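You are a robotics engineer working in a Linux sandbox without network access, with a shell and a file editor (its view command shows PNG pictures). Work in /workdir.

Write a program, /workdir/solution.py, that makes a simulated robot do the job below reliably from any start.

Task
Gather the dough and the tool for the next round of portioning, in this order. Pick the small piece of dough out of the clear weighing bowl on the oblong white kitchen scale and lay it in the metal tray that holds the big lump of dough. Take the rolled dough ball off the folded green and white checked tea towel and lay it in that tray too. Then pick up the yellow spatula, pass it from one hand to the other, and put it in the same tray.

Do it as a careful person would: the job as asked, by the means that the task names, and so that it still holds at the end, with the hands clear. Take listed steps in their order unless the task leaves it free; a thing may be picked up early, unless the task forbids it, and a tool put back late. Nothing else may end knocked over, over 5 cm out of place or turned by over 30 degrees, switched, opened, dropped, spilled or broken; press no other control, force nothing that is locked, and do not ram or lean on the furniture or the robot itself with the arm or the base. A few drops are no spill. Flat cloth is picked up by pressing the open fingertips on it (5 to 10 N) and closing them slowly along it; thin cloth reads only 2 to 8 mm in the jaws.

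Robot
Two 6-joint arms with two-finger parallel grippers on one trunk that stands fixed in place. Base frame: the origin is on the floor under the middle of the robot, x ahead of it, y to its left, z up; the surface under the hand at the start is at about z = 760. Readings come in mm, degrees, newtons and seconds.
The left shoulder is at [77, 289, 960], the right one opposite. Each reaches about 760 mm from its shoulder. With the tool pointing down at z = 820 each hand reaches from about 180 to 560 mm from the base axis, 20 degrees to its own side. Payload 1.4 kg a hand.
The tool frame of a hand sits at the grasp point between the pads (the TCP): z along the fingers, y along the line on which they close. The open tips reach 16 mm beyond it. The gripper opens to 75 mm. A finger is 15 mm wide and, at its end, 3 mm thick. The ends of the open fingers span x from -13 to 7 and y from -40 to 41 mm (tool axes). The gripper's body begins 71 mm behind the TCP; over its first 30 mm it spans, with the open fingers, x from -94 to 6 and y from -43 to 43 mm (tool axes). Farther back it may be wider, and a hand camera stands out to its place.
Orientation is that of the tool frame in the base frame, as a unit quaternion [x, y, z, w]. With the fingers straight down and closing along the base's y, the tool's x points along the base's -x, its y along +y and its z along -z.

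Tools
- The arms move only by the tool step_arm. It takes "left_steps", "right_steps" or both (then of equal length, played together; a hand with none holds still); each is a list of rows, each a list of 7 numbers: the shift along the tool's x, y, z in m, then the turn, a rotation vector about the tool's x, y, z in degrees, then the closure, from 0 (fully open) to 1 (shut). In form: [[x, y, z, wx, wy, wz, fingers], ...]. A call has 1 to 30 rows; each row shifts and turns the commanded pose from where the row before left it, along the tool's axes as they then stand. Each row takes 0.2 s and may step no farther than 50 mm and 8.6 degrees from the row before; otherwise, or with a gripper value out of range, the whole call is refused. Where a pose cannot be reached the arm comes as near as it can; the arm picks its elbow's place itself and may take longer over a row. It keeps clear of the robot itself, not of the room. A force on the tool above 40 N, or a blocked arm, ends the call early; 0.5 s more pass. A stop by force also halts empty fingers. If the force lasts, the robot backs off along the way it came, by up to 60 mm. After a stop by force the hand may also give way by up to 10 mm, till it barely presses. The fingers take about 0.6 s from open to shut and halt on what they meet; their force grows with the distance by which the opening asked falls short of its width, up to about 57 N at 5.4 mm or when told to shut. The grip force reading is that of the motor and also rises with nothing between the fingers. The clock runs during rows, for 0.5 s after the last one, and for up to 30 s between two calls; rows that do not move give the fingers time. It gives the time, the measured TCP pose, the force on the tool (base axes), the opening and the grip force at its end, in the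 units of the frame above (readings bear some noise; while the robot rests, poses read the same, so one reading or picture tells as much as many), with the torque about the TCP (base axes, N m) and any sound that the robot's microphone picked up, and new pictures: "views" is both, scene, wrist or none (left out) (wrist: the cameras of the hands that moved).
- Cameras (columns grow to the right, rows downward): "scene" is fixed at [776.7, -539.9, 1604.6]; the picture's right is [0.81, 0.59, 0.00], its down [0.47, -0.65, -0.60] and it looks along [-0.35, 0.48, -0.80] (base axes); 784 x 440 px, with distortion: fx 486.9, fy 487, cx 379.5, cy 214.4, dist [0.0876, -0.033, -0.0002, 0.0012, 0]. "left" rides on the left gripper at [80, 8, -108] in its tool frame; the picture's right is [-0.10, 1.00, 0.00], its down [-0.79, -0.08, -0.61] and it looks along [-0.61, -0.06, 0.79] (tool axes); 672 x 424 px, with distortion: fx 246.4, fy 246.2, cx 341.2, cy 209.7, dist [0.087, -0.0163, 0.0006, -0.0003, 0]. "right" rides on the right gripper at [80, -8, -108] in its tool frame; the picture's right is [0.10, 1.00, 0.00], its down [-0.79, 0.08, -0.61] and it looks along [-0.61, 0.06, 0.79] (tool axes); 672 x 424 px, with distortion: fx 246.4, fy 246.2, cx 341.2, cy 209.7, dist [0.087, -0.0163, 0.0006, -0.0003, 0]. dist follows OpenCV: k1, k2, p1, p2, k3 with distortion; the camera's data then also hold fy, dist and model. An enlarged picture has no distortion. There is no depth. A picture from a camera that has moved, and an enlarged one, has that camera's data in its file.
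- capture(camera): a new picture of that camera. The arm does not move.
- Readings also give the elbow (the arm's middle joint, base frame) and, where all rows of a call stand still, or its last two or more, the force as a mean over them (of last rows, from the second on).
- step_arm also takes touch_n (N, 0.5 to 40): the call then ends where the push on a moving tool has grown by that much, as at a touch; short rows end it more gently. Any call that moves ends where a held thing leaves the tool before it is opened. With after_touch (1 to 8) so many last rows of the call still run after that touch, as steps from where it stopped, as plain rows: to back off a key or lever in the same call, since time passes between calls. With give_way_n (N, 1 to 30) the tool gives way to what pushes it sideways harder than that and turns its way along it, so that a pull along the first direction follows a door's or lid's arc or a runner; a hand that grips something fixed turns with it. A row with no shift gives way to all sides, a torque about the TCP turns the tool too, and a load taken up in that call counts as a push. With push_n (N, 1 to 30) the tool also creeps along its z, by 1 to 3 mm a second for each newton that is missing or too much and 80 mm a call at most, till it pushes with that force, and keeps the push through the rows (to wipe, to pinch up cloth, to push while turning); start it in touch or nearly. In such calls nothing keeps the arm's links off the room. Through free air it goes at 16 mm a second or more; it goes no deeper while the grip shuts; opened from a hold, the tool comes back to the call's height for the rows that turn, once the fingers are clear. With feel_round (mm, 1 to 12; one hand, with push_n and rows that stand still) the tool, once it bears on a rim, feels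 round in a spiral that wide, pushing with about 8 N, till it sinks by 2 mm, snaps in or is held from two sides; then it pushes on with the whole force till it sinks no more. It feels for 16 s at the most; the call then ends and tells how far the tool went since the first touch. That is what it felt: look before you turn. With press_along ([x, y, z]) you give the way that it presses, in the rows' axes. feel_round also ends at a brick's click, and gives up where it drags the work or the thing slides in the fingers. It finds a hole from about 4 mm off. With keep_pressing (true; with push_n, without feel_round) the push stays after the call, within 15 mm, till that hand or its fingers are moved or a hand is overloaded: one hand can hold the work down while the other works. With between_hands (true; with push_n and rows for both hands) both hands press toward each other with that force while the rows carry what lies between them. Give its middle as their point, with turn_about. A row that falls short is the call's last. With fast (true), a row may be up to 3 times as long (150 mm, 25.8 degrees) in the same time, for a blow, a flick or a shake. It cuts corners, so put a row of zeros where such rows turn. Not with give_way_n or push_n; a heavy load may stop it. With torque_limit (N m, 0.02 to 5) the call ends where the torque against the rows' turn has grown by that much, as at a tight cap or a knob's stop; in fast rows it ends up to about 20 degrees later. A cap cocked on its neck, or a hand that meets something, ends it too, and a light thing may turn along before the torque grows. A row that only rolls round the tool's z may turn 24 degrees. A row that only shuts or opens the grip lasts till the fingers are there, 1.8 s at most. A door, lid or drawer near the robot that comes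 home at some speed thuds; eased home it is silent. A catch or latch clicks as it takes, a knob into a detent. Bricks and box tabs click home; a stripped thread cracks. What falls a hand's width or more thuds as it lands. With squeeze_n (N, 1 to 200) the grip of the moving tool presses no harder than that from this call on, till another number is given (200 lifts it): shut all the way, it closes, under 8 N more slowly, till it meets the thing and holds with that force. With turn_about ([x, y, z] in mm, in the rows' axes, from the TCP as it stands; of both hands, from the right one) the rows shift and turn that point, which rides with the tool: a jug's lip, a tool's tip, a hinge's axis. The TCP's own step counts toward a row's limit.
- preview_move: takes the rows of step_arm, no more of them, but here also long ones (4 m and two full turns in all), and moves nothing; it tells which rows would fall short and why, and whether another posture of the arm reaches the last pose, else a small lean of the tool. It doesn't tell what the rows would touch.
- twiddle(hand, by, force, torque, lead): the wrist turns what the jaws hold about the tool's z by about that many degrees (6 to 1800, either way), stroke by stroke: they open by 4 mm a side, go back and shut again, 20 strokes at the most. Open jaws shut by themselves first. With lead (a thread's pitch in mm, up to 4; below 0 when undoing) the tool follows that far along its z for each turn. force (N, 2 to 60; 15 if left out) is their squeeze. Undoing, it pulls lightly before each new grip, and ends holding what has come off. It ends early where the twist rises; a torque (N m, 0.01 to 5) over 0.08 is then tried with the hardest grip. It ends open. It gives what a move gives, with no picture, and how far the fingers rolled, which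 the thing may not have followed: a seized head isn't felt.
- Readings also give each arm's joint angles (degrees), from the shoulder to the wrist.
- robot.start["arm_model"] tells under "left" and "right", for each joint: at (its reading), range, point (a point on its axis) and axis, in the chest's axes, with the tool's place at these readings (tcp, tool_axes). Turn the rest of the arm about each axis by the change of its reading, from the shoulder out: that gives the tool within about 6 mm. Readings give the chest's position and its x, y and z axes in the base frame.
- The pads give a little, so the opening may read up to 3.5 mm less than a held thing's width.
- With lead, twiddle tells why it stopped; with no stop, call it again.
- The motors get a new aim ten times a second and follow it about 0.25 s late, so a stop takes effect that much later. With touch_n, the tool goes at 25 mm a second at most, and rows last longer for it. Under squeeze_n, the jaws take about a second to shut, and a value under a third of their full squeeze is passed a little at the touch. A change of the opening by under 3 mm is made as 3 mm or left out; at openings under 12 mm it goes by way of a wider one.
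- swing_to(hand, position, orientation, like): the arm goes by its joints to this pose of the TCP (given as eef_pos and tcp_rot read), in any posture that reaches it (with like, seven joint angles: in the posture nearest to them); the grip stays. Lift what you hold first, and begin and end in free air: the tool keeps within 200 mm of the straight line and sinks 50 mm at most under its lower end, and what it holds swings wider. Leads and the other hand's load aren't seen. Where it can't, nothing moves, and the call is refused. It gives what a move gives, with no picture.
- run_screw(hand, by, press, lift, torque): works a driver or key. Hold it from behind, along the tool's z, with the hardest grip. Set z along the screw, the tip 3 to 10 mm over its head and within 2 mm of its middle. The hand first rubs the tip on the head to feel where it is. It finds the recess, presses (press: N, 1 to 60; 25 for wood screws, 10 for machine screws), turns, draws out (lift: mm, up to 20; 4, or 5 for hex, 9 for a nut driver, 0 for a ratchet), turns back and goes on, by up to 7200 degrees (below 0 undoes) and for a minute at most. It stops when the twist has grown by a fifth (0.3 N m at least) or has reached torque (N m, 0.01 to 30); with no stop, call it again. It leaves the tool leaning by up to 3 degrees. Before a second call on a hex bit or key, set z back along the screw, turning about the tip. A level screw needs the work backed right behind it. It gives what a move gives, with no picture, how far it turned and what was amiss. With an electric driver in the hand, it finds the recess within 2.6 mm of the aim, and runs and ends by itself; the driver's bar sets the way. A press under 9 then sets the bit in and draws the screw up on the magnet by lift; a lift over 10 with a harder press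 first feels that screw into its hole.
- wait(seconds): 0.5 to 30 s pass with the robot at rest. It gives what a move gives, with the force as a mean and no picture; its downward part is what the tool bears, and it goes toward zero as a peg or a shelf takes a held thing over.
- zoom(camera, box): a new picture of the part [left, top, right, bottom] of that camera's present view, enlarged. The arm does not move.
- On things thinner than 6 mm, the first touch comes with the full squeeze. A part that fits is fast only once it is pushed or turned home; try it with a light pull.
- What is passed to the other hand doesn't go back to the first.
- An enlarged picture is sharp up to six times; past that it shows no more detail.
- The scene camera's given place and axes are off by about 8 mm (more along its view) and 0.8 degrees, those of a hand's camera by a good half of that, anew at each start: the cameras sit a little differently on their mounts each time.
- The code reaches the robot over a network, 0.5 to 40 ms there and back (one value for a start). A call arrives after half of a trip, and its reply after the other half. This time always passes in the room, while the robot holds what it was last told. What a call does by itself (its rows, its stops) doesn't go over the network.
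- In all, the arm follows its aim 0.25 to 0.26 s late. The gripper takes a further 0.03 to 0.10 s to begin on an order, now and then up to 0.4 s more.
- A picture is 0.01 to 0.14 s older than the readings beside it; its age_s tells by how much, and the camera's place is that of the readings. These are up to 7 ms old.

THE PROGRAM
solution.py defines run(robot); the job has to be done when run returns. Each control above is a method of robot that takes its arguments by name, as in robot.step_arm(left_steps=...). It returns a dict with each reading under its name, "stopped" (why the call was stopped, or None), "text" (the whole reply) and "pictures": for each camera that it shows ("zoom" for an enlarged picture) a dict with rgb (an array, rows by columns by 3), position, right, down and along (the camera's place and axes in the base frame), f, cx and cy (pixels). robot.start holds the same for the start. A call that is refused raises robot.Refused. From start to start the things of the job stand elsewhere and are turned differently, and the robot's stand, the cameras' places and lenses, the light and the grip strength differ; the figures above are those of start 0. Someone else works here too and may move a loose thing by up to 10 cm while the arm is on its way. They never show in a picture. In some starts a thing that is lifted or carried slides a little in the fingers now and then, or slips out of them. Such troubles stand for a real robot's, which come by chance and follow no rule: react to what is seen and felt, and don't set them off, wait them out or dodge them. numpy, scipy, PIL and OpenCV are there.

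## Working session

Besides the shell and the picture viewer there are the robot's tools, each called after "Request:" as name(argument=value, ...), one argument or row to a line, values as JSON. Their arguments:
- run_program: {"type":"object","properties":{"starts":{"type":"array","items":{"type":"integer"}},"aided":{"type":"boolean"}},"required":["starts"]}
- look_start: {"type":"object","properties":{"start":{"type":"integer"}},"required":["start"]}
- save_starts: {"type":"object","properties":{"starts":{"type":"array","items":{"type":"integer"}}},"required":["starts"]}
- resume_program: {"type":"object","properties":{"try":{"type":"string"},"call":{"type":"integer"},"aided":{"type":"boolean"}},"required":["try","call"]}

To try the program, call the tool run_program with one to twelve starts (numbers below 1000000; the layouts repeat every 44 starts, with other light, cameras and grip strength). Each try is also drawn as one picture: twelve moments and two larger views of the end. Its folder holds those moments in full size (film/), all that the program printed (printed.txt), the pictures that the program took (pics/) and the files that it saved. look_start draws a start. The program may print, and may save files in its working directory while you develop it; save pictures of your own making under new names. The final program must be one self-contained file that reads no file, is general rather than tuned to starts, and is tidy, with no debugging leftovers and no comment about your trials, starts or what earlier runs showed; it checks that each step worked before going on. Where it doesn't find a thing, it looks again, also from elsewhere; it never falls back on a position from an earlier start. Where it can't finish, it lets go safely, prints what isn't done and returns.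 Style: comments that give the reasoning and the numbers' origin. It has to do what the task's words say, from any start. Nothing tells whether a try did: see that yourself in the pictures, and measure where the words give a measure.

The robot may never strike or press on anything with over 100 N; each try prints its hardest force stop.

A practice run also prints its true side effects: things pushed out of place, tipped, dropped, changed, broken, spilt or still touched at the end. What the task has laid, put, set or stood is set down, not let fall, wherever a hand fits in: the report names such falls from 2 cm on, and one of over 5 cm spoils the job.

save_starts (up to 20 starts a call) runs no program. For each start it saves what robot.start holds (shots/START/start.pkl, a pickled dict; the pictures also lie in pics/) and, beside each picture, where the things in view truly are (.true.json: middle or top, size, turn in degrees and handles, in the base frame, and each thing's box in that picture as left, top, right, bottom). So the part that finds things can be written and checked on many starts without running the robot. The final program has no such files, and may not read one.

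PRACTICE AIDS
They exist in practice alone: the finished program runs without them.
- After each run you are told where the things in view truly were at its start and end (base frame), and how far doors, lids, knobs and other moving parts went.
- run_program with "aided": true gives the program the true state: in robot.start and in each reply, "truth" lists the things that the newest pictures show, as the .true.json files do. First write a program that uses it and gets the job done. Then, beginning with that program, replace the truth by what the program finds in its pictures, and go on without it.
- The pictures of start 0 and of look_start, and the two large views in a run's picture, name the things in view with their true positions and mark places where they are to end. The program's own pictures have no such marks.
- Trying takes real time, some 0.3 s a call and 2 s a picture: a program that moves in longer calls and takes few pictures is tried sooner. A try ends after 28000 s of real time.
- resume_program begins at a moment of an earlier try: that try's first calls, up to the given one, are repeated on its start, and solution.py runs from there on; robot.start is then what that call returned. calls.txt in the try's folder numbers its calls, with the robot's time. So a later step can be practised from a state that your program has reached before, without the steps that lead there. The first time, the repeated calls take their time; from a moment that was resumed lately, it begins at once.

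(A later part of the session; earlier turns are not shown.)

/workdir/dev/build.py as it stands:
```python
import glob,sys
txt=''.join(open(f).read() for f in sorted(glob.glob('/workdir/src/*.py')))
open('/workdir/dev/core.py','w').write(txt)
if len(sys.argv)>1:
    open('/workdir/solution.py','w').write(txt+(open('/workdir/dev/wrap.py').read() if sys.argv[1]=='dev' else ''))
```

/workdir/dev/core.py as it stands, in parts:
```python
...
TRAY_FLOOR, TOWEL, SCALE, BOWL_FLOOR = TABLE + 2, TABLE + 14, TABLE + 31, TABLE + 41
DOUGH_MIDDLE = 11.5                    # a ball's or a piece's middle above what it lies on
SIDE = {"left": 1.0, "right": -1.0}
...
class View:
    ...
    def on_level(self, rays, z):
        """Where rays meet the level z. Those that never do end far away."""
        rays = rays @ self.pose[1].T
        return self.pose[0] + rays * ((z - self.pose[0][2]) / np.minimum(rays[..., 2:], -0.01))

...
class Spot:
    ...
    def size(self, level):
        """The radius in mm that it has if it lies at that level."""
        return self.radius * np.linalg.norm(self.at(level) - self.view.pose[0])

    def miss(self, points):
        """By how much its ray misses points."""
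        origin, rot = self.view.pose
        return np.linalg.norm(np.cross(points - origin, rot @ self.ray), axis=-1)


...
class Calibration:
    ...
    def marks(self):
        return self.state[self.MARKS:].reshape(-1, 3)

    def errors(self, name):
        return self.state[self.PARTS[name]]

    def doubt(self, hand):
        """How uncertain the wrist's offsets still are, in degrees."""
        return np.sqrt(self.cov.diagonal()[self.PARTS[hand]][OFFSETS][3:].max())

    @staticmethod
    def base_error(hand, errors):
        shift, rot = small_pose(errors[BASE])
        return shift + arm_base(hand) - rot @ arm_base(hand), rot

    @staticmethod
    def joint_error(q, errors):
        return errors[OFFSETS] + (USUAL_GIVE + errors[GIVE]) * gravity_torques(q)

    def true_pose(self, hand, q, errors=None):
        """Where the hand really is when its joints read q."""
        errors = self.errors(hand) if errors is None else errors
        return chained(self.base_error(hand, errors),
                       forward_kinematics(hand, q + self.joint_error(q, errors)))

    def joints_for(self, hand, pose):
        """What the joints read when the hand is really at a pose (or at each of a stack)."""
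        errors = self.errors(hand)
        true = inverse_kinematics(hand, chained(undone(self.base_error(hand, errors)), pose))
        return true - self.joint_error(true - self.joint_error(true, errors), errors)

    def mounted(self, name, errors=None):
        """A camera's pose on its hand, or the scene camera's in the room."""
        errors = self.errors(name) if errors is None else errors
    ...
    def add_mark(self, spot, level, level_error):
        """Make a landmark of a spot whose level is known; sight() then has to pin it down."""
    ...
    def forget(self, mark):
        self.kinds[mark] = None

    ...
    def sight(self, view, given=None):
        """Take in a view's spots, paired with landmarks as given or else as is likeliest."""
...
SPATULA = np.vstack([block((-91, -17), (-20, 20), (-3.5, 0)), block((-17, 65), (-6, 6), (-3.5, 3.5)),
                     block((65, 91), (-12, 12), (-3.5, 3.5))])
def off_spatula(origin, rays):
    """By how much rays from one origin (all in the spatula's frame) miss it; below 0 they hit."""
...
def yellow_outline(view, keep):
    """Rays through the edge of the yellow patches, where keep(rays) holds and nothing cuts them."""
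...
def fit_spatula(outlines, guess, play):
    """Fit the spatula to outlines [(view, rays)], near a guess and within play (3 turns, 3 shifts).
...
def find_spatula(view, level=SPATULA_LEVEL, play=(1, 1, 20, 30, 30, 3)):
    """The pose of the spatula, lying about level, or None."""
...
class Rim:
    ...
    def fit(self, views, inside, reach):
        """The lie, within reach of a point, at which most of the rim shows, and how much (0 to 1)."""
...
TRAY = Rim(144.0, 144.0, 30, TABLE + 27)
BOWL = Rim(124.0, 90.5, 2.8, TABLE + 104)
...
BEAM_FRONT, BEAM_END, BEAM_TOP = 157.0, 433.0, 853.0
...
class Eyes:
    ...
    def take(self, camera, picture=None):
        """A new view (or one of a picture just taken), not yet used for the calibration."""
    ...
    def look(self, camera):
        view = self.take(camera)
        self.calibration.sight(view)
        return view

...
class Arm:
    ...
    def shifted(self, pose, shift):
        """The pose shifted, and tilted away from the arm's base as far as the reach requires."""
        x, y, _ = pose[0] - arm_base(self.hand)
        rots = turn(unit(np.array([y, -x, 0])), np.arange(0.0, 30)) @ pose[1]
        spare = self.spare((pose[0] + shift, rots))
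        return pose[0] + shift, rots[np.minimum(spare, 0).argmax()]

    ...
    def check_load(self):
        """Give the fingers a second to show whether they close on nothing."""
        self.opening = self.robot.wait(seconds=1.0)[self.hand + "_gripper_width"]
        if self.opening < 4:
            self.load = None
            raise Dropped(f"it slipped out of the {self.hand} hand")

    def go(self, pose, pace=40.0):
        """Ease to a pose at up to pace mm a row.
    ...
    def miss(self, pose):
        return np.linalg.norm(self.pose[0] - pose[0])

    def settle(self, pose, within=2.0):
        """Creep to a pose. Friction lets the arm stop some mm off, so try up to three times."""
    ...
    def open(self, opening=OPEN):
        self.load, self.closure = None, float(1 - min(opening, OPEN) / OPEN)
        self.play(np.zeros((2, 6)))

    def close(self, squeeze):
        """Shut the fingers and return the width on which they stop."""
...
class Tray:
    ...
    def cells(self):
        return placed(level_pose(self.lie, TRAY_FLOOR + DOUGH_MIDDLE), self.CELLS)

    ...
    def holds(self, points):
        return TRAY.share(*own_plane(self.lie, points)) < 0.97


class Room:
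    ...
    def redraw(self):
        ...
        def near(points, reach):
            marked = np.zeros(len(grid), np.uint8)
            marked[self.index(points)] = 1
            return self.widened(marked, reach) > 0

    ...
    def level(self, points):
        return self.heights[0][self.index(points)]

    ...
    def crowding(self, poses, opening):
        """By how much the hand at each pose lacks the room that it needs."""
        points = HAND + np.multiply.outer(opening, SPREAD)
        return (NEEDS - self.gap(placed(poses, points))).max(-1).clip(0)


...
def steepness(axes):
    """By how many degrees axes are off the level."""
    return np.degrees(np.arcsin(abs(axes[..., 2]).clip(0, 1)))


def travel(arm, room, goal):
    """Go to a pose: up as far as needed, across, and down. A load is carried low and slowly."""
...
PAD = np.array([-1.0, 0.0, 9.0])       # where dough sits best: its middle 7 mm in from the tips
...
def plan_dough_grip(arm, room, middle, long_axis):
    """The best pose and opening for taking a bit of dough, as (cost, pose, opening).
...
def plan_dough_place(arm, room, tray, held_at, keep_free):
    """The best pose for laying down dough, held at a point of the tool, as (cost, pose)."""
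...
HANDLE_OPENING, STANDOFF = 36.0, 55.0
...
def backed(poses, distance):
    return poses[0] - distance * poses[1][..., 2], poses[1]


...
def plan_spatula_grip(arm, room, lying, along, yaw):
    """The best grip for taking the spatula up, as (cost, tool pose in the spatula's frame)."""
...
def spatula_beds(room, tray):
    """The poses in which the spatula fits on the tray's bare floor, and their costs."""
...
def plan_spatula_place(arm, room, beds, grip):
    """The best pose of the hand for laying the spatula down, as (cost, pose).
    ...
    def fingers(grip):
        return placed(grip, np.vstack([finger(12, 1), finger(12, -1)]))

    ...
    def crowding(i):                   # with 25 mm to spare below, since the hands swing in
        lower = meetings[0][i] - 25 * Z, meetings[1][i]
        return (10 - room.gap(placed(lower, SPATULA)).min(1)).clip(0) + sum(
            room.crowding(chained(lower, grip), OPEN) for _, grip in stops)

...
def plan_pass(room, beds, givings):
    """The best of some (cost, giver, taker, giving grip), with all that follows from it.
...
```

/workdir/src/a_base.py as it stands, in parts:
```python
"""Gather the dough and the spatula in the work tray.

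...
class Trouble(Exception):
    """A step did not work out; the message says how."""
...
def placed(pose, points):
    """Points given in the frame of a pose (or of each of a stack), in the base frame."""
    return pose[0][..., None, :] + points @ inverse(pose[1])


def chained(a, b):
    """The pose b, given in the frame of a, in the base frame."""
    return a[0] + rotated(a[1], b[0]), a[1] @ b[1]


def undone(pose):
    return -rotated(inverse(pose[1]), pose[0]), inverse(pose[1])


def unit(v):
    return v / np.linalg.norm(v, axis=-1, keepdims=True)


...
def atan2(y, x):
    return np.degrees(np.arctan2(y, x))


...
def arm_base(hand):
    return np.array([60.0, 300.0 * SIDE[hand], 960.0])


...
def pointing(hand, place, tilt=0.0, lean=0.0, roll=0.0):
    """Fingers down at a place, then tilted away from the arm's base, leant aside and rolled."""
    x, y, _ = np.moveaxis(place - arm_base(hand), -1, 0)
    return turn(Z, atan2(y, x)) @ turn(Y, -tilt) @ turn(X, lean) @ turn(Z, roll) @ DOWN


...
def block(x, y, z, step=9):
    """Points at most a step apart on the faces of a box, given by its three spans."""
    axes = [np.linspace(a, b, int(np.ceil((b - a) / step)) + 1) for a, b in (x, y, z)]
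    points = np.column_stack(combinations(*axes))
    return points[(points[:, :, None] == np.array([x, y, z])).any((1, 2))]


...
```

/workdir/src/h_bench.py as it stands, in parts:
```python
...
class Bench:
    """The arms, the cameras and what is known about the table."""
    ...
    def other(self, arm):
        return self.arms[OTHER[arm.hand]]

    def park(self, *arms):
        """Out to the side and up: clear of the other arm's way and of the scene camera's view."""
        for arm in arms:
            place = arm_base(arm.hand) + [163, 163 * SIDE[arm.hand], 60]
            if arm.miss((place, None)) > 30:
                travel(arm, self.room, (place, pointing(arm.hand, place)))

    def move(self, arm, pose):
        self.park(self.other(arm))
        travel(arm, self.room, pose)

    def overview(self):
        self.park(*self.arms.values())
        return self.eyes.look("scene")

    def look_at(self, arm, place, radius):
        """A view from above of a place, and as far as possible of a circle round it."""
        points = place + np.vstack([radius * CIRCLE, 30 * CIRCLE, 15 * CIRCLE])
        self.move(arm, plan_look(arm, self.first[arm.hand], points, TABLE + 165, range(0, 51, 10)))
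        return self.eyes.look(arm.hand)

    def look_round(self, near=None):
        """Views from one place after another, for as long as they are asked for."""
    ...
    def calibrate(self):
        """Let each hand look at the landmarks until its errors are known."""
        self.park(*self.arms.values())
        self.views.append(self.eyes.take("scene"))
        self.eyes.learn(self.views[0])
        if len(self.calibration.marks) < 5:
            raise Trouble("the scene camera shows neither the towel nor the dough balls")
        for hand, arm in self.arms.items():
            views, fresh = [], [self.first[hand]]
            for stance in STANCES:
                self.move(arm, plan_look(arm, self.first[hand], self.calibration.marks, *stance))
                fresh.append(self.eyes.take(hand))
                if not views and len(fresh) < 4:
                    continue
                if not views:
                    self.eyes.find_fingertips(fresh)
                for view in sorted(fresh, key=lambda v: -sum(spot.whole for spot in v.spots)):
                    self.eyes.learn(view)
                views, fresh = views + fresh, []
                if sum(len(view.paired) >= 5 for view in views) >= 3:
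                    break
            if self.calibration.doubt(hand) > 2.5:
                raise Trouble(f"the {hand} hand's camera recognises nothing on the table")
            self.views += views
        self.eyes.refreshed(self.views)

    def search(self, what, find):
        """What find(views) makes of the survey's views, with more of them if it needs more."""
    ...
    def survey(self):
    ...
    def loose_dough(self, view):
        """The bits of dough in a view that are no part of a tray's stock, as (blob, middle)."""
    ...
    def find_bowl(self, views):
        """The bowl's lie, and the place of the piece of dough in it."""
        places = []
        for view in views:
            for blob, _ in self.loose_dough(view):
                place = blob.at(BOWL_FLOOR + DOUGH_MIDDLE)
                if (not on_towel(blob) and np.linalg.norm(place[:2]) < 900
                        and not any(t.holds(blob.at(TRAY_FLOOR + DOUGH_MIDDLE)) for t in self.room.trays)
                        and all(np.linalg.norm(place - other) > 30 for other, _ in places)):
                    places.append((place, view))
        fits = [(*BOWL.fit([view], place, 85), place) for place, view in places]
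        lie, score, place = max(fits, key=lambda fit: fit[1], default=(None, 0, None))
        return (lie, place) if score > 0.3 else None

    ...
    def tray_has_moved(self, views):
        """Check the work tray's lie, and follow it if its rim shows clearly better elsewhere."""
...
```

```bash
cd /workdir && cat > src/i_job.py <<'EOF'


# ---------------------------------------------------------------- the steps of the job

class Thing:
    """Something to be laid in the work tray. Subclasses say how it is seen, gripped and laid."""

    def __init__(self, bench, name):
        self.bench, self.room, self.name = bench, bench.room, name
        self.arm = None                # the arm that last gripped it
        self.lost = False

    @property
    def held(self):
        return self.arm is not None and self.arm.load is not None

    def deliver(self):
        """Do the step, and after a mishap take it up again from wherever the thing now is."""
        for _ in range(6):
            try:
                if not self.held:
                    self.pick_up()
                self.lay_down()
                return
            except Trouble as trouble:
                print(f"{self.name}: {trouble}")
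                self.lost = self.lost or isinstance(trouble, Dropped)
                self.bench.withdraw()
        raise Trouble(f"{self.name} didn't get into the tray in six attempts")

    def find(self):
        """Look where it was, and then from elsewhere."""
        for view in self.bench.look_round(self.place):
            if self.spot(view, anywhere=True):
                self.lost = False
                return
        raise Trouble("it is nowhere to be seen")

    def approach(self, arm, aim, opening):
        """Come down to the pose aim() in stages, with a new look at the thing from each."""
        first = self.place
        self.bench.move(arm, arm.shifted(aim(), 70 * Z))
        arm.open(opening)
        for height in (28, 24):
            self.spot(self.bench.eyes.look(arm.hand))
            if np.linalg.norm(self.place - first) > 20:
                raise Trouble("it has been moved")
            arm.settle(arm.shifted(aim(), height * Z), within=3)
        arm.settle(aim())

    def take_hold(self, arm, squeeze, widths):
        width = arm.close(squeeze)
        if not widths[0] < width < widths[1]:
            raise Trouble(f"the {arm.hand} fingers closed to {width:.0f} mm")

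    def set_down(self, plan):
        """Carry it over the tray, see that the tray is still there, and lower it by plan()."""
        bench, arm = self.bench, self.arm
        for _ in range(3):
            cost, pose = plan()
            if cost > 25:
                raise Trouble("there is no free place within reach in the tray")
            bench.move(arm, arm.shifted(pose, 40 * Z))
            if not bench.tray_has_moved([bench.eyes.look("scene")]):
                break
        self.check_grip()
        arm.settle(plan()[1])
        self.let_go()

    def let_go(self):
        """Open just enough, and draw the fingers out along themselves before they rise."""
        self.arm.open(self.arm.opening + 14)
        self.arm.go(backed(self.arm.pose, 25), pace=10)
        self.arm.go(self.arm.shifted(self.arm.pose, 45 * Z), pace=20)
        self.arm.open()


class Dough(Thing):
    """A piece or a ball of dough."""
    SQUEEZE = 3.5                      # half of what dents it, and 30 times its weight

    def __init__(self, bench, name, place):
        super().__init__(bench, name)
        self.place, self.mark, self.long_axis = place, None, np.zeros(3)
        self.rivals = []               # other dough that it must not be mistaken for
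        self.keep_free = None          # points of the tray that are kept for something else
        self.held_at = None

    def spot(self, view, anywhere=False):
        """Take in a view of it, if it shows near where it was."""
        calibration = self.bench.calibration
        found = [(np.linalg.norm(middle - self.place), blob, middle)
                 for blob, middle in self.bench.loose_dough(view)
                 if all(blob.miss(rival.place) > 15 for rival in self.rivals)]
        distance, blob, middle = min(found, key=lambda f: f[0], default=(np.inf, None, None))
        if distance > (300 if anywhere else 130):
            return False
        if view.camera == "scene" or not blob.whole:   # good only for a rough place
            if blob.miss(self.place) > 20:
                self.place = middle
            return True
        if self.mark is not None and blob not in view.paired.values():
            calibration.sight(view, {self.mark: blob})
        if blob not in view.paired.values():
            self.unmark()
            calibration.sight(view, {calibration.add_mark(blob, middle[2], 2.5): blob})
        self.mark = next(mark for mark, spot in view.paired.items() if spot is blob)
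        self.place = calibration.marks[self.mark].copy()
        return True

    def unmark(self):
        if self.mark is not None:
            self.bench.calibration.forget(self.mark)
        self.mark = None

    def plans(self):
        """For each arm that can do the whole step: its cost, the arm, the grip and the opening."""
        for arm in self.bench.arms.values():
            cost, pose, opening = plan_dough_grip(arm, self.room, self.place, self.long_axis)
            if pose is not None:
                cost += plan_dough_place(arm, self.room, self.bench.tray, PAD, self.keep_free)[0]
                yield cost, arm, pose, opening

    def best_plan(self):
        cost, *plan = min(self.plans(), key=lambda plan: plan[0], default=[np.inf])
        if cost == np.inf:
            raise Trouble("it is out of reach")
        return plan

    def inspect(self, arm):
        """Look at it from above, for its place and shape, and for the bowl's if it is in there."""
        view = self.bench.look_at(arm, self.place, 100)
        if not self.spot(view):
            return False
        if self.mark in view.paired:
            blob = view.paired[self.mark]
            ends = view.on_level(blob.ray + np.outer([-1, 1], blob.long_axis), self.place[2])
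            self.long_axis = unit(ends[1] - ends[0]) * 25 * (blob.slimness - 1)
        if self.place[2] > SCALE + 5:
            lie, score = BOWL.fit([view], self.place, 85)
            if score > 0.3:
                self.room.bowl = lie
                self.room.redraw()
        return True

    def pick_up(self):
        if self.lost:
            self.find()
        if not self.inspect(self.best_plan()[0]):
            self.lost = True
            raise Trouble("it isn't where it was")
        arm, pose, opening = self.best_plan()
        offset = pose[0] - self.place
        self.approach(arm, lambda: (self.place + offset, pose[1]), opening)
        self.held_at = (self.place - arm.pose[0]) @ arm.pose[1] * [1, 0, 1]
        self.unmark()
        self.take_hold(arm, self.SQUEEZE, (14, 42))
        self.arm, arm.load = arm, self.held_at + block(*[(-13, 13)] * 3)

    def check_grip(self):
        self.arm.check_load()

    def lay_down(self):
        bench, arm = self.bench, self.arm
        try:
            self.set_down(lambda: plan_dough_place(arm, self.room, bench.tray, self.held_at,
                                                   self.keep_free))
        finally:
            self.place = arm.let_go_at
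        if not self.spot(bench.eyes.look(arm.hand)):
            self.find()
        if not bench.tray.holds(self.place):
            raise Trouble("it isn't in the tray")
        bench.tray.filled |= np.linalg.norm(bench.tray.cells() - self.place, axis=1) < 17
        self.room.redraw()


class Spatula(Thing):
    """The spatula, which goes from one hand to the other on its way."""
    SQUEEZE = 35.0                     # it is hard, and must not swing when held off its middle
    WIDTHS = (6, 16)                   # the handle's 11.6 mm, less the pads' give
    # The doubt in its pose when it lies, when it may lean on something, and when it is held.
    LYING, LEANING, HELD = (1, 1, 10, 15, 15, 2.5), (8, 8, 20, 30, 30, 12), (4, 8, 4, 7, 5, 6)

    def __init__(self, bench, pose):
        super().__init__(bench, "the spatula")
        self.lying, self.grip, self.passed = pose, None, False

    @property
    def pose(self):
        return chained(self.arm.pose, undone(self.grip)) if self.held else self.lying

    @property
    def place(self):
        return self.pose[0]

    def fitted(self, views, guess, play):
        """Its pose near a guess, or None if the views don't bear that out."""
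        outlines = []
        for view in views:
            origin, rot = chained(undone(guess), view.pose)
            outlines.append((view, yellow_outline(view, lambda r: off_spatula(origin, r @ rot.T) < 30)))
        if sum(len(rays) for _, rays in outlines) < 60:
            return None
        pose, share = fit_spatula(outlines, guess, np.array(play))
        return pose if share > 0.7 else None

    def spot(self, view, anywhere=False):
        pose = None if anywhere else self.fitted([view], self.lying, self.LYING)
        pose = pose or find_spatula(view) or find_spatula(view, play=self.LEANING)
        self.lying = pose or self.lying
        return pose is not None

    def givings(self, givers):
        """The ways of taking it up, as (cost, arm, the other arm, grip); by the blade is better."""
        return [(cost + 0.025 * along, arm, self.bench.other(arm), grip)
                for arm in givers for along in (BY_BLADE, BY_RING) for yaw in (0, 180)
                for cost, grip in [plan_spatula_grip(arm, self.room, self.lying, along, yaw)]]

    def best_plan(self):
        """The arm that is to take it up, and its grip. Once passed, it stays with the taker."""
        beds = spatula_beds(self.room, self.bench.tray)
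        if not self.passed:
            return plan_pass(self.room, beds, self.givings(self.bench.arms.values()))[:2]
        cost, grip = min([(cost + plan_spatula_place(arm, self.room, beds, grip)[0], grip)
                          for cost, arm, _, grip in self.givings([self.arm]) if grip],
                         key=lambda plan: plan[0], default=(np.inf, None))
        if cost > 30:
            raise Trouble(f"it is out of the {self.arm.hand} hand's reach")
        return self.arm, grip

    def bed(self):
        """The points of the tray that it will need, if things stay as they are."""
        beds = spatula_beds(self.room, self.bench.tray)
        giver, _, taking, _ = plan_pass(self.room, beds, self.givings(self.bench.arms.values()))
        pose = plan_spatula_place(self.bench.other(giver), self.room, beds, taking)[1]
        return placed(chained(pose, undone(taking)), SPATULA)

    def hold(self, arm, grip):
        self.arm, self.grip, arm.load = arm, grip, placed(undone(grip), SPATULA)

    def check_grip(self):
        """See how it now sits in the fingers."""
        self.arm.check_load()
        pose = self.fitted([self.bench.eyes.take(self.arm.hand)], self.pose, self.HELD)
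        if pose is not None:
            self.hold(self.arm, chained(undone(pose), self.arm.pose))

    def pick_up(self):
        self.find()
        arm, grip = self.best_plan()
        # The tips are aimed 2 mm into the table, which the soft arm turns into a light touch.
        self.approach(arm, lambda: chained(self.lying, (grip[0] - 2 * Z, grip[1])), HANDLE_OPENING)
        self.take_hold(arm, self.SQUEEZE, self.WIDTHS)
        self.hold(arm, grip)
        # An end that lies under the beam has 20 mm of headroom, so it is drawn out low.
        points = placed(self.lying, SPATULA)
        under = BEAM_FRONT + 12 - points[abs(points[:, 1]) < BEAM_END + 12, 0].min(initial=1e3)
        if under > 0:
            arm.go(arm.shifted(arm.pose, 8 * Z), pace=8)
            arm.go(arm.shifted(arm.pose, under * X), pace=10)
        arm.go(arm.shifted(arm.pose, 35 * Z), pace=10)
        self.check_grip()

    def hand_over(self):
        bench, giver, taker = self.bench, self.arm, self.bench.other(self.arm)
        _, _, taking, meeting = plan_pass(self.room, spatula_beds(self.room, bench.tray),
                                          [(0.0, giver, taker, self.grip)])
        bench.move(giver, chained(meeting, self.grip))
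        self.check_grip()
        taker.open(HANDLE_OPENING)
        travel(taker, self.room, chained(self.pose, backed(taking, STANDOFF)))
        # Only the taker's own camera tells where the handle is from that hand's point of view.
        pose, views = self.pose, []
        for distance in (28, 22):
            views.append(bench.eyes.take(taker.hand))
            pose = self.fitted(views[-1:], pose, self.HELD)
            if pose is None:
                giver.check_load()
                raise Trouble(f"the {taker.hand} hand doesn't see it")
            taker.settle(chained(pose, backed(taking, distance)), within=3)
        taker.settle(chained(pose, taking))
        giver.check_load()
        self.take_hold(taker, self.SQUEEZE, self.WIDTHS)
        giver.open(HANDLE_OPENING)
        self.hold(taker, chained(undone(pose), taker.pose))
        self.passed = True
        giver.go(backed(giver.pose, STANDOFF), pace=15)
        bench.park(giver)
        self.check_grip()

    def lay_down(self):
        bench = self.bench
        try:
            if not self.passed:
                self.hand_over()
            self.set_down(lambda: plan_spatula_place(self.arm, self.room,
                                                     spatula_beds(self.room, bench.tray), self.grip))
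        finally:
            self.lying = chained(self.arm.pose, undone(self.grip))
        self.find()
        if not bench.tray.holds(placed(self.lying, SPATULA)).all():
            raise Trouble("it isn't wholly in the tray")


def run(robot):
    bench, things = Bench(robot), []
    undone_steps = ["the piece of dough", "the dough ball", "the spatula"]
    try:
        bench.survey()
        bench.room.bowl, place = bench.search("the bowl with the piece of dough", bench.find_bowl)
        bench.room.redraw()
        piece = Dough(bench, "the piece of dough", place)
        ball = Dough(bench, "the dough ball", bench.search("the ball", bench.find_ball))
        spatula = Spatula(bench, bench.search("the spatula", lambda views: next(
            filter(None, map(find_spatula, views)), None)))
        piece.rivals, ball.rivals = [ball], [piece]
        piece.keep_free = ball.keep_free = spatula.bed()
        things = [piece, ball, spatula]
        for thing in things:
            thing.deliver()
            undone_steps.pop(0)
        bench.park(*bench.arms.values())
    except (Trouble, robot.Refused) as trouble:
        print(f"Stopped: {trouble}. Not in the tray: {', '.join(undone_steps)}.")
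EOF
python - <<'EOF'
def sub(f,a,b):
    t=open(f).read(); assert t.count(a)==1,(f,a); open(f,'w').write(t.replace(a,b))
# keep the last place of a held thing up to date in one way for both kinds
sub('/workdir/src/i_job.py','''        try:
            self.set_down(lambda: plan_dough_place(arm, self.room, bench.tray, self.held_at,
                                                   self.keep_free))
        finally:
            self.place = arm.let_go_at
''','''        self.set_down(lambda: plan_dough_place(arm, self.room, bench.tray, self.held_at,
                                               self.keep_free))
''')
sub('/workdir/src/i_job.py','''    def check_grip(self):
        self.arm.check_load()

''','''    def check_grip(self):
        self.arm.check_load()

    def left_hand(self):
        self.place = placed(self.arm.pose, self.held_at[None])[0]
        self.place[2] = self.room.level(self.place) + DOUGH_MIDDLE

''')
sub('/workdir/src/i_job.py','''        try:
            if not self.passed:
                self.hand_over()
            self.set_down(lambda: plan_spatula_place(self.arm, self.room,
                                                     spatula_beds(self.room, bench.tray), self.grip))
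        finally:
            self.lying = chained(self.arm.pose, undone(self.grip))
''','''        if not self.passed:
            self.hand_over()
        self.set_down(lambda: plan_spatula_place(
            self.arm, self.room, spatula_beds(self.room, bench.tray), self.grip))
''')
sub('/workdir/src/i_job.py','''    def pick_up(self):
        self.find()
''','''    def left_hand(self):
        self.lying = chained(self.arm.pose, undone(self.grip))

    def pick_up(self):
        self.find()
''')
sub('/workdir/src/i_job.py','''                self.lost = self.lost or isinstance(trouble, Dropped)
''','''                if isinstance(trouble, Dropped):
                    self.left_hand()
                    self.lost = True
''')
sub('/workdir/src/i_job.py','''        self.arm.open(self.arm.opening + 14)
''','''        self.left_hand()
        self.arm.open(self.arm.opening + 14)
''')
t=open('/workdir/src/i_job.py').read().replace('left_hand','note_release'); open('/workdir/src/i_job.py','w').write(t)
sub('/workdir/src/h_bench.py','''    def overview(self):''','''    def withdraw(self):
        """After a mishap, draw the empty hands out of whatever they are near."""
        for arm in self.arms.values():
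            if arm.load is None and not self.parked(arm):
                arm.open(max(arm.opening + 14, HANDLE_OPENING) if arm.closure == 1 else arm.opening)
                arm.go(backed(arm.pose, 25), pace=10)
                self.park(arm)

    def overview(self):''')
sub('/workdir/src/h_bench.py','''    def park(self, *arms):
        """Out to the side and up: clear of the other arm's way and of the scene camera's view."""
        for arm in arms:
            place = arm_base(arm.hand) + [163, 163 * SIDE[arm.hand], 60]
            if arm.miss((place, None)) > 30:
                travel(arm, self.room, (place, pointing(arm.hand, place)))
''','''    @staticmethod
    def parking(arm):
        """Out to the side and up: clear of the other arm's way and of the scene camera's view."""
        place = arm_base(arm.hand) + [163, 163 * SIDE[arm.hand], 60]
        return place, pointing(arm.hand, place)

    def parked(self, arm):
        return arm.miss(self.parking(arm)) < 40

    def park(self, *arms):
        for arm in arms:
            if not self.parked(arm):
                travel(arm, self.room, self.parking(arm))
                if arm.load is None and arm.closure:
                    arm.open()
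''')
EOF
cat > dev/wrap.py <<'EOF'


# ======== development only: logging and recording ========
import pickle as _pk, time as _tm, traceback as _tb, functools as _ft
np.set_printoptions(precision=1, suppress=True, linewidth=200)
_LOG = open("log.txt", "w")
_N = [0]
_TRUTH = {}
_REC = []
def _log(*a):
    print(f"[{_N[0]}]", *a, file=_LOG, flush=True)
def _note(r):
    for t in r.get("truth") or []:
        if "centre" not in t: continue
        c = np.array(t["centre"], float); n = t["name"]
        if n in ("dough piece", "dough ball"):
            _TRUTH.setdefault("dough", {})[tuple(c.round())] = _N[0]
        else:
            _TRUTH[n] = t
class _Robot:
    def __init__(s, robot):
        s._r, s.start, s.Refused = robot, robot.start, robot.Refused
        _note(robot.start); _REC.append(("start", {}, robot.start))
    def __getattr__(s, name):
        f = getattr(s._r, name)
        def call(**k):
            r = f(**k); _N[0] += 1; _note(r); _REC.append((name, k, r))
            if name == "step_arm":
                h = "left" if "left_steps" in k else "right"
                _log("   step", h[0], len(k[h + "_steps"]), "rows ->", np.array(r[h + "_eef_pos"]), "F", np.array(r[h + "_force"]), "w", r[h + "_gripper_width"], "gf", r[h + "_grasp_force"],
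                     r["stopped"] or "", *[f"{q}: {v}" for q, v in r.items() if "reach" in q or "sound" in q or "short" in q or "heard" in q])
            elif name == "capture":
                _log("   capture", k["camera"])
            return r
        return call
def _near(p):
    d = _TRUTH.get("dough")
    if not d: return ""
    last = max(d.values()); c = np.array([k for k, v in d.items() if v == last])
    return "err %s" % (p - c[np.linalg.norm(c - p, axis=1).argmin()])
def _sp(pose):
    t = _TRUTH.get("spatula")
    s = "%s yaw %.1f x.z %.2f y.z %.2f" % (pose[0], atan2(-pose[1][1, 0], -pose[1][0, 0]), pose[1][2, 0], pose[1][2, 1])
    return s + (" err %s true yaw %s" % (pose[0] - t["centre"], t.get("yaw")) if t else "")
def _wrap(owner, name, after):
    f = getattr(owner, name) if not isinstance(owner, dict) else owner[name]
    @_ft.wraps(f)
    def g(*a, **k):
        t = _tm.process_time(); r = f(*a, **k)
        try: _log(name, after(r, *a, **k), "(%.1fs)" % (_tm.process_time() - t))
        except Exception as e: _log(name, "log error", repr(e))
        return r
    if isinstance(owner, dict): owner[name] = g
    else: setattr(owner, name, g)
def _desc(arm, pose):
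    return "" if pose is None else "%s %s tilt %.0f q %s" % (arm.hand, pose[0], 90 - steepness(pose[1][:, 2]), arm.calibration.joints_for(arm.hand, pose).round())
_G = globals()
_wrap(Eyes, "learn", lambda r, s, v: (v.camera, len(v.spots), len(v.paired), len(s.calibration.marks), [round(float(s.calibration.doubt(h)), 2) for h in SIDE]))
_wrap(Eyes, "look", lambda v, s, c: (c, len(v.spots), len(v.paired)))
_wrap(Rim, "fit", lambda r, s, v, i, reach: "%s %s reach %s -> %s %.2f" % ("tray" if s is TRAY else "bowl", v[0].camera, reach, r[0], r[1]))
_wrap(Dough, "spot", lambda r, s, v, **k: "%s %s %s mark %s used %s %s %s" % (s.name, v.camera, r, s.mark, s.mark in v.paired, s.place, _near(s.place)) + (" size %.1f slim %.2f" % (v.paired[s.mark].size(s.place[2]), v.paired[s.mark].slimness) if s.mark in v.paired else ""))
_wrap(Spatula, "spot", lambda r, s, v, **k: "%s %s %s" % (v.camera, r, _sp(s.lying)))
_wrap(Spatula, "fitted", lambda r, s, v, g, p: "%s " % v[0].camera + ("None" if r is None else "%s change %s %s" % (_sp(r), chained(undone(g), r)[0], Rotation.from_matrix(g[1].T @ r[1]).as_rotvec(degrees=True))))
_wrap(Arm, "settle", lambda r, s, p, **k: "%s miss %s rot %s" % (s.hand, s.pose[0] - p[0], Rotation.from_matrix(s.pose[1] @ p[1].T).as_rotvec(degrees=True)))
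_wrap(Arm, "close", lambda r, s, q: r)
_wrap(_G, "travel", lambda r, arm, room, goal: "%s miss %s" % (_desc(arm, goal), arm.pose[0] - goal[0]))
_wrap(_G, "plan_dough_grip", lambda r, arm, room, m, ax: "%.1f %s axis %s" % (r[0], _desc(arm, r[1]), ax) + (" crowd %.1f open %.0f" % (room.crowding(r[1], r[2]), r[2]) if r[1] else ""))
_wrap(_G, "plan_dough_place", lambda r, arm, room, t, h, k: "%.1f %s held %s" % (r[0], _desc(arm, r[1]), h))
_wrap(_G, "plan_pass", lambda r, *a: "%s give %s take %s meet %s" % (r[0].hand, r[1][0], r[2][0], r[3][0]))
_wrap(Thing, "deliver", lambda r, s: s.name + " done")
_wrap(Bench, "withdraw", lambda r, s: "")
_run = run
def run(robot):
    try:
        _run(_Robot(robot))
    except Exception:
        print(_tb.format_exc()[-900:]); _log(_tb.format_exc())
    _log("cpu", _tm.process_time())
    _pk.dump(_REC, open("rec.pkl", "wb"))
EOF
python dev/build.py dev && python -c "
import ast;ast.parse(open('solution.py').read())" && df -h /workdir | tail -1
```

```text
/dev/vda        252G  1.8G   80G   3% /
```

Request:
run_program(
  starts=[0],
  aided=true,
)

```text
start 0: the program ran to its end; ended at 157 s after 75 calls; force stops 0; side effects: none; picture: runs/007_start0/film.png
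truly, at the start (base frame, mm): dough piece middle [643.0, -336.0, 812.0]; work tray top [608.0, -81.0, 763.0], turned -86.0 degrees; dough ball middle [380.0, -230.0, 786.0]; spatula middle [259.0, 87.0, 763.0], turned -172.0 degrees; work tray middle [608.0, -81.0, 774.0], turned -86.0 degrees; folded tea towel middle [355.0, -205.0, 768.0], turned -90.0 degrees; dough ball middle [514.0, 148.0, 773.0]; dough ball middle [561.0, 145.0, 774.0]; dough ball middle [574.0, 97.0, 774.0]; dough ball middle [561.0, 195.0, 772.0]; dough ball middle [561.0, 239.0, 774.0]; tray of dough balls middle [566.0, 226.0, 774.0], turned -87.0 degrees; dough ball middle [604.0, 148.0, 772.0]; scale zero button middle [532.0, -328.0, 787.0], slid to -0.0 (shut 0.0, open 2.0); dough ball middle [620.0, 101.0, 773.0]; dough ball middle [607.0, 197.0, 773.0]
truly, at the end (base frame, mm): dough piece middle [485.0, -402.0, 765.0]; work tray top [608.0, -81.0, 763.0], turned -86.0 degrees; dough ball middle [380.0, -230.0, 786.0]; spatula middle [259.0, 87.0, 763.0], turned -172.0 degrees; work tray middle [608.0, -81.0, 774.0], turned -86.0 degrees; folded tea towel middle [355.0, -205.0, 768.0], turned -90.0 degrees; scale zero button middle [532.0, -328.0, 787.0], slid to -0.0 (shut 0.0, open 2.0); dough ball middle [550.0, 334.0, 774.0]; weighing bowl middle [620.0, -377.0, 833.0], turned -143.0 degrees; dough ball middle [562.0, 291.0, 773.0]
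truly, parts that move: scale zero button slides from 0 (shut) to 2 (open) mm: -0 at the start, -0 to -0 on the way, -0 at the end; scale power button slides from 0 (shut) to 2 (open) mm: -0 at the start, -0 to -0 on the way, -0 at the end; round scale tare button slides from 0 (shut) to 2 (open) mm: -0 at the start, -0 to -0 on the way, -0 at the end; round scale power button slides from 0 (shut) to 2 (open) mm: -0 at the start, -0 to -0 on the way, -0 at the end
the piece of dough: the right hand is held up 17 mm short
the piece of dough: the right fingers closed to 7 mm
the piece of dough: it isn't where it was
the piece of dough: it isn't where it was
the piece of dough: it isn't where it was
the piece of dough: it isn't where it was
Stopped: the piece of dough didn't get into the tray in six attempts. Not in the tray: the piece of dough, the dough ball, the spatula.
```

```bash
cd /workdir && cut -c1-230 runs/007_start0/log.txt | head -120
```

```text
[1]    step l 15 rows -> [ 232.3  470.7 1031.3] F [2.4 1.5 1.8] w 74.9 gf 0.1 
[1] travel left [ 223.  463. 1020.] tilt 0 q [45.  1. 92. 85. -0. -0.] miss [ 2.1  1.1 -0.4] (0.0s)
[2]    step r 13 rows -> [ 233.1 -472.1 1029.9] F [ 2.1 -1.2  0.6] w 74.9 gf 0.1 
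[2] travel right [ 223. -463. 1020.] tilt 0 q [-45.   1.  92.  85.  -0.   0.] miss [ 2.6 -1.9 -2. ] (0.0s)
[3]    capture scene
[3] learn ('scene', 47, 34, 34, [3.5, 3.5]) (0.2s)
[4]    step l 19 rows -> [445.8  75.8 991. ] F [-1.4  1.1 -0.2] w 74.9 gf 0.0 
[4] travel left [441.1  80.  970. ] tilt 10 q [-30.  41.  46.  79.  -0.  -0.] miss [-3.7  0.6  4.7] (0.0s)
[5]    capture left
[6]    step l 10 rows -> [ 306.  -129.7  953. ] F [ 1.7 -3.2  0.3] w 74.9 gf 0.1 
[6] travel left [ 300.  -115.7  940. ] tilt 25 q [-62.  35.  63.  58.  16.  47.] miss [-0.1 -2.  -7.8] (0.0s)
[7]    capture left
[8]    step l 19 rows -> [ 304.6 -123.4  958.7] F [-1.1  0.8 -1.4] w 74.9 gf 0.0 
[8] travel left [ 300.  -115.7  940. ] tilt 18 q [-58.  50.  38.  79. -15. -47.] miss [-0.9  0.4  1. ] (0.0s)
[9]    capture left
[9] learn ('left', 43, 30, 40, [1.23, 3.5]) (0.4s)
[9] learn ('left', 28, 17, 42, [1.04, 3.5]) (0.1s)
[9] learn ('left', 29, 18, 42, [0.98, 3.5]) (0.4s)
[9] learn ('left', 21, 15, 42, [0.87, 3.5]) (0.0s)
[10]    step l 30 rows -> [ 230.2  463.8 1019.2] F [1.5 0.1 1.6] w 74.9 gf 0.1 
[10] travel left [ 223.  463. 1020.] tilt 0 q [44.  2. 93. 86.  2.  1.] miss [ 6.9  0.5 -2.3] (0.0s)
[11]    step r 11 rows -> [ 385.3 -271.6  987.3] F [-5.1 -0.6 -1.5] w 74.9 gf 0.1 
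[11] travel right [ 378.8 -272.1  970. ] tilt 0 q [ 5. 20. 80. 77. -0. -0.] miss [-5.  -0.7  4.6] (0.0s)
[12]    capture right
[13]    step r 12 rows -> [ 335.6 -252.4  957. ] F [3.1 0.2 1.3] w 74.9 gf 0.1 
[13] travel right [ 316.1 -254.9  940. ] tilt 25 q [  7. -14. 123.  48.  16.  48.] miss [ 3.6  0.7 -1.2] (0.0s)
[14]    capture right
[15]    step r 15 rows -> [ 331.5 -106.6  956.1] F [-1.4 -2.9 -1.8] w 74.9 gf 0.1 
[15] travel right [ 322.1 -116.5  940. ] tilt 18 q [ 37.   8. 100.  58. -15. -47.] miss [-2.8  0.2 -0.4] (0.0s)
[16]    capture right
[16] learn ('right', 30, 19, 42, [0.86, 1.23]) (0.3s)
[16] learn ('right', 26, 20, 42, [0.86, 1.02]) (0.4s)
[16] learn ('right', 28, 21, 42, [0.85, 0.92]) (0.2s)
[16] learn ('right', 23, 13, 42, [0.85, 0.91]) (0.0s)
[16] fit tray scene reach 125 -> [606.  -82.    3.5] 0.87 (1.2s)
[16] fit tray scene reach 125 -> [562.3 220.4   3.5] 0.75 (1.3s)
[16] fit bowl scene reach 85 -> [ 619.7 -377.5   35. ] 0.41 (1.0s)
[16] fit bowl left reach 85 -> [623.9 -20.7  30.5] 0.23 (1.0s)
[16] fit bowl right reach 85 -> [507.6 100.8  86.5] 0.32 (1.0s)
[16] plan_pass left give [ 1.  -0.  12.5] take [52.5 -0.  -8.6] meet [ 350. -120.  930.] (2.7s)
[16] plan_dough_grip inf  axis [0. 0. 0.] (0.1s)
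[16] plan_dough_grip 1.7 right [ 636.5 -337.9  819.7] tilt 31 q [-7. 70. 34. 55. 22. 42.] axis [0. 0. 0.] crowd 0.0 open 43 (0.2s)
[16] plan_dough_place 1.6 right [ 587.  -164.1  785.1] tilt 20 q [14. 66. 47. 48.  1. -1.] held [-1.  0.  9.] (0.1s)
[17]    step r 15 rows -> [ 618.5 -344.7  932.5] F [-5.6  1.9 -1. ] w 74.9 gf 0.0 
[17] travel right [ 617.9 -348.8  925. ] tilt 30 q [-5. 55. 39. 57.  0. -1.] miss [-0.1  2.8  9.1] (0.0s)
[18]    capture right
[18] look ('right', 5, 0) (0.1s)
[18] spot the piece of dough right True mark 42 used True [ 641.9 -338.6  812.5] err [-1.1 -2.6  0.5] size 14.8 slim 1.57 (0.0s)
[18] fit bowl right reach 85 -> [ 617.9 -381.6   34.5] 0.34 (0.9s)
[18] plan_dough_grip inf  axis [-10.6  -9.5   0. ] (0.1s)
[18] plan_dough_grip 1.9 right [ 637.6 -342.   819.7] tilt 31 q [-7. 71. 32. 56. 22. 42.] axis [-10.6  -9.5   0. ] crowd 0.0 open 43 (0.2s)
[18] plan_dough_place 1.4 right [ 587.  -164.1  785.1] tilt 20 q [14. 66. 47. 48.  1. -1.] held [-1.  0.  9.] (0.1s)
[19]    step r 10 rows -> [ 637.9 -342.6  885.3] F [-13.3   2.9  -1.4] w 74.9 gf 0.0 
[19] travel right [ 637.6 -342.   889.7] tilt 34 q [-8. 63. 32. 60. 22. 42.] miss [ 0.2 -1.6 -3.5] (0.0s)
[20]    step r 3 rows -> [ 637.9 -342.4  885.2] F [-0.5  0.5 -0.5] w 43.0 gf 0.1 
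[21]    capture right
[21] look ('right', 10, 3) (0.1s)
[21] spot the piece of dough right True mark 42 used True [ 642.6 -338.5  812.7] err [-0.4 -2.5  0.7] size 14.1 slim 1.56 (0.0s)
[22]    step r 9 rows -> [ 642.4 -342.   848.9] F [ 5.1 -0.6  1.9] w 43.0 gf 0.0 
[23]    step r 3 rows -> [ 634.8 -340.2  829.5] F [ 3.  -0.2 -1.4] w 43.0 gf 0.1 
[24]    step r 3 rows -> [ 634.8 -340.2  829.6] F [ 3.  -1.5 -1.6] w 43.0 gf 0.1 
[25]    step r 5 rows -> [ 626.6 -348.   848.7] F [ 5.7 -0.1 -0.9] w 43.0 gf 0.1 
[26]    step r 3 rows -> [ 625.  -347.3  863.5] F [ 0.2  0.4 -2.3] w 43.0 gf 0.1 
[27]    step r 18 rows -> [ 229.9 -458.6 1021.3] F [ 1.5 -0.1 -0.2] w 43.0 gf 0.0 
[27] travel right [ 223. -463. 1020.] tilt 0 q [-44.   3.  94.  86.   0.  -3.] miss [ 2.3 -1.4  3.6] (0.1s)
[28]    step r 3 rows -> [ 229.7 -458.9 1021.3] F [ 1.9 -0.6  0.2] w 74.9 gf 0.0 
[28] withdraw  (0.1s)
[28] plan_dough_grip inf  axis [-10.6  -9.5   0. ] (0.1s)
[28] plan_dough_grip 1.8 right [ 638.  -341.9  819.6] tilt 33 q [-8. 66. 43. 47. 22. 42.] axis [-10.6  -9.5   0. ] crowd 0.7 open 43 (0.1s)
[28] plan_dough_place 2.2 right [ 587.  -164.1  785.1] tilt 20 q [14. 67. 46. 49.  1. -1.] held [-1.  0.  9.] (0.1s)
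[29]    step r 16 rows -> [ 613.6 -353.   923. ] F [-8.3  0.5 -1.5] w 74.9 gf 0.1 
[29] travel right [ 617.9 -348.8  925. ] tilt 30 q [-5. 56. 38. 58.  1. -1.] miss [-7.5 -4.6  1. ] (0.0s)
[30]    capture right
[30] look ('right', 5, 0) (0.1s)
[30] spot the piece of dough right True mark 42 used True [ 643.6 -337.6  811.9] err [ 0.6 -1.6 -0.1] size 14.9 slim 1.56 (0.0s)
[30] fit bowl right reach 85 -> [ 621.6 -380.6   36.5] 0.36 (0.9s)
[30] plan_dough_grip inf  axis [-10.4  -9.4   0. ] (0.1s)
[30] plan_dough_grip 2.4 right [ 639.3 -339.6  821.4] tilt 31 q [-6. 65. 43. 46. 17. 40.] axis [-10.4  -9.4   0. ] crowd 0.4 open 43 (0.2s)
[30] plan_dough_place 1.4 right [ 587.  -164.1  785.1] tilt 20 q [14. 67. 45. 49.  1. -1.] held [-1.  0.  9.] (0.1s)
[31]    step r 10 rows -> [ 645.5 -338.9  883.7] F [ 0.8 -0.4 -0.4] w 74.9 gf 0.0 
[31] travel right [ 639.3 -339.6  891.4] tilt 31 q [-6. 65. 29. 61. 17. 40.] miss [ 4.6 -1.2 -3. ] (0.0s)
[32]    step r 3 rows -> [ 645.4 -338.7  883.7] F [-0.7  0.5 -0.2] w 43.0 gf 0.0 
[33]    capture right
[33] look ('right', 7, 2) (0.1s)
[33] spot the piece of dough right True mark 42 used True [ 643.5 -336.8  812.3] err [ 0.5 -0.8  0.3] size 14.4 slim 1.55 (0.0s)
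[34]    step r 9 rows -> [ 642.7 -337.7  851.3] F [-1.  -0.6  1.6] w 43.0 gf 0.0 
[35]    step r 3 rows -> [ 644.  -337.2  846. ] F [-0.4  0.1  1.2] w 43.0 gf 0.0 
[35] settle right miss [1.3 0.8 0.5] rot [ 0.1 -0.2  0.2] (0.0s)
[36]    capture right
[36] look ('right', 10, 1) (0.1s)
[36] spot the piece of dough right True mark 42 used True [ 643.  -336.8  812.4] err [ 0.  -0.8  0.4] size 13.5 slim 1.46 (0.0s)
[37]    step r 3 rows -> [ 639.6 -337.3  834.3] F [ 4.6 -0.5  0.9] w 43.0 gf 0.0 
[38]    step r 3 rows -> [ 640.7 -337.2  840.8] F [-4.  -0.3 -1.7] w 43.0 gf 0.2 
[38] settle right miss [-0.9 -0.3 -1.3] rot [0.  0.5 0.1] (0.0s)
[39]    step r 5 rows -> [ 644.9 -337.5  825.8] F [1.3 0.1 1.8] w 43.0 gf 0.1 
[40]    step r 3 rows -> [ 642.6 -337.   820.5] F [ 2.5 -0.2  1.7] w 43.0 gf 0.0 
[41]    step r 3 rows -> [ 642.8 -336.6  820.4] F [-1.7  0.3  1.2] w 43.0 gf 0.0 
[41] settle right miss [1.  0.5 2.7] rot [ 0.  -0.4  0.1] (0.0s)
[42]    step r 3 rows -> [ 642.8 -335.6  819.5] F [-5.3  0.5  0.5] w 7.0 gf 5.1 
[43]    step r 3 rows -> [ 642.8 -335.5  819.5] F [-5.8  0.7  1. ] w 7.0 gf 3.8 
[43] close 7.0 (0.0s)
[44]    step r 3 rows -> [ 646.4 -336.3  820. ] F [ 1.6 -0.1  1.7] w 36.0 gf 0.0 
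[45]    step r 5 rows -> [ 628.8 -337.6  823. ] F [ 7.  -0.8 -0.1] w 36.0 gf 0.0 
[46]    step r 3 rows -> [ 625.2 -337.6  850.7] F [ 2.3 -0.6 -0.3] w 36.0 gf 0.1 
[47]    step r 18 rows -> [ 230.  -459.9 1019.3] F [ 2.1 -1.3  0.9] w 36.0 gf 0.0 
[47] travel right [ 223. -463. 1020.] tilt 0 q [-44.   3.  94.  86.   1.  -3.] miss [ 1.7 -4.5  2.4] (0.1s)
[48]    step r 3 rows -> [ 229.7 -459.8 1019.5] F [ 1.2 -1.3  1.6] w 74.9 gf 0.0 
[48] withdraw  (0.1s)
[48] plan_dough_grip inf  axis [-10.4  -9.4   0. ] (0.1s)
[48] plan_dough_grip 2.2 right [ 638.7 -338.8  821.9] tilt 31 q [-6. 65. 44. 46. 17. 40.] axis [-10.4  -9.4   0. ] crowd 0.1 open 43 (0.1s)
[48] plan_dough_place 2.2 right [ 587.  -164.1  785.1] tilt 20 q [14. 67. 45. 49.  1. -1.] held [-1.  0.  9.] (0.0s)
[49]    step r 16 rows -> [ 618.1 -352.   925. ] F [-9.6  0.  -1.8] w 74.9 gf 0.0 
[49] travel right [ 617.9 -348.8  925. ] tilt 30 q [-5. 56. 37. 58.  1. -1.] miss [-3.4 -4.8  4.7] (0.0s)
[50]    capture right
[50] look ('right', 3, 0) (0.1s)
[50] spot the piece of dough right False mark None used False [ 643.  -336.8  812.4] err [158.   65.2  47.4] (0.0s)
[51]    step r 3 rows -> [ 618.2 -352.   925.2] F [-3.3  0.1  0.4] w 74.9 gf 0.0 
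[52]    step r 5 rows -> [ 607.4 -350.1  933.2] F [ 4.2 -1.6  0.4] w 74.9 gf 0.0 
[53]    step r 16 rows -> [ 231.7 -455.3 1023.1] F [ 2.8 -1.4  1.8] w 74.9 gf 0.0 
[53] travel right [ 223. -463. 1020.] tilt 0 q [-44.   3.  94.  86.   1.  -3.] miss [3.6 0.7 6.2] (0.0s)
```

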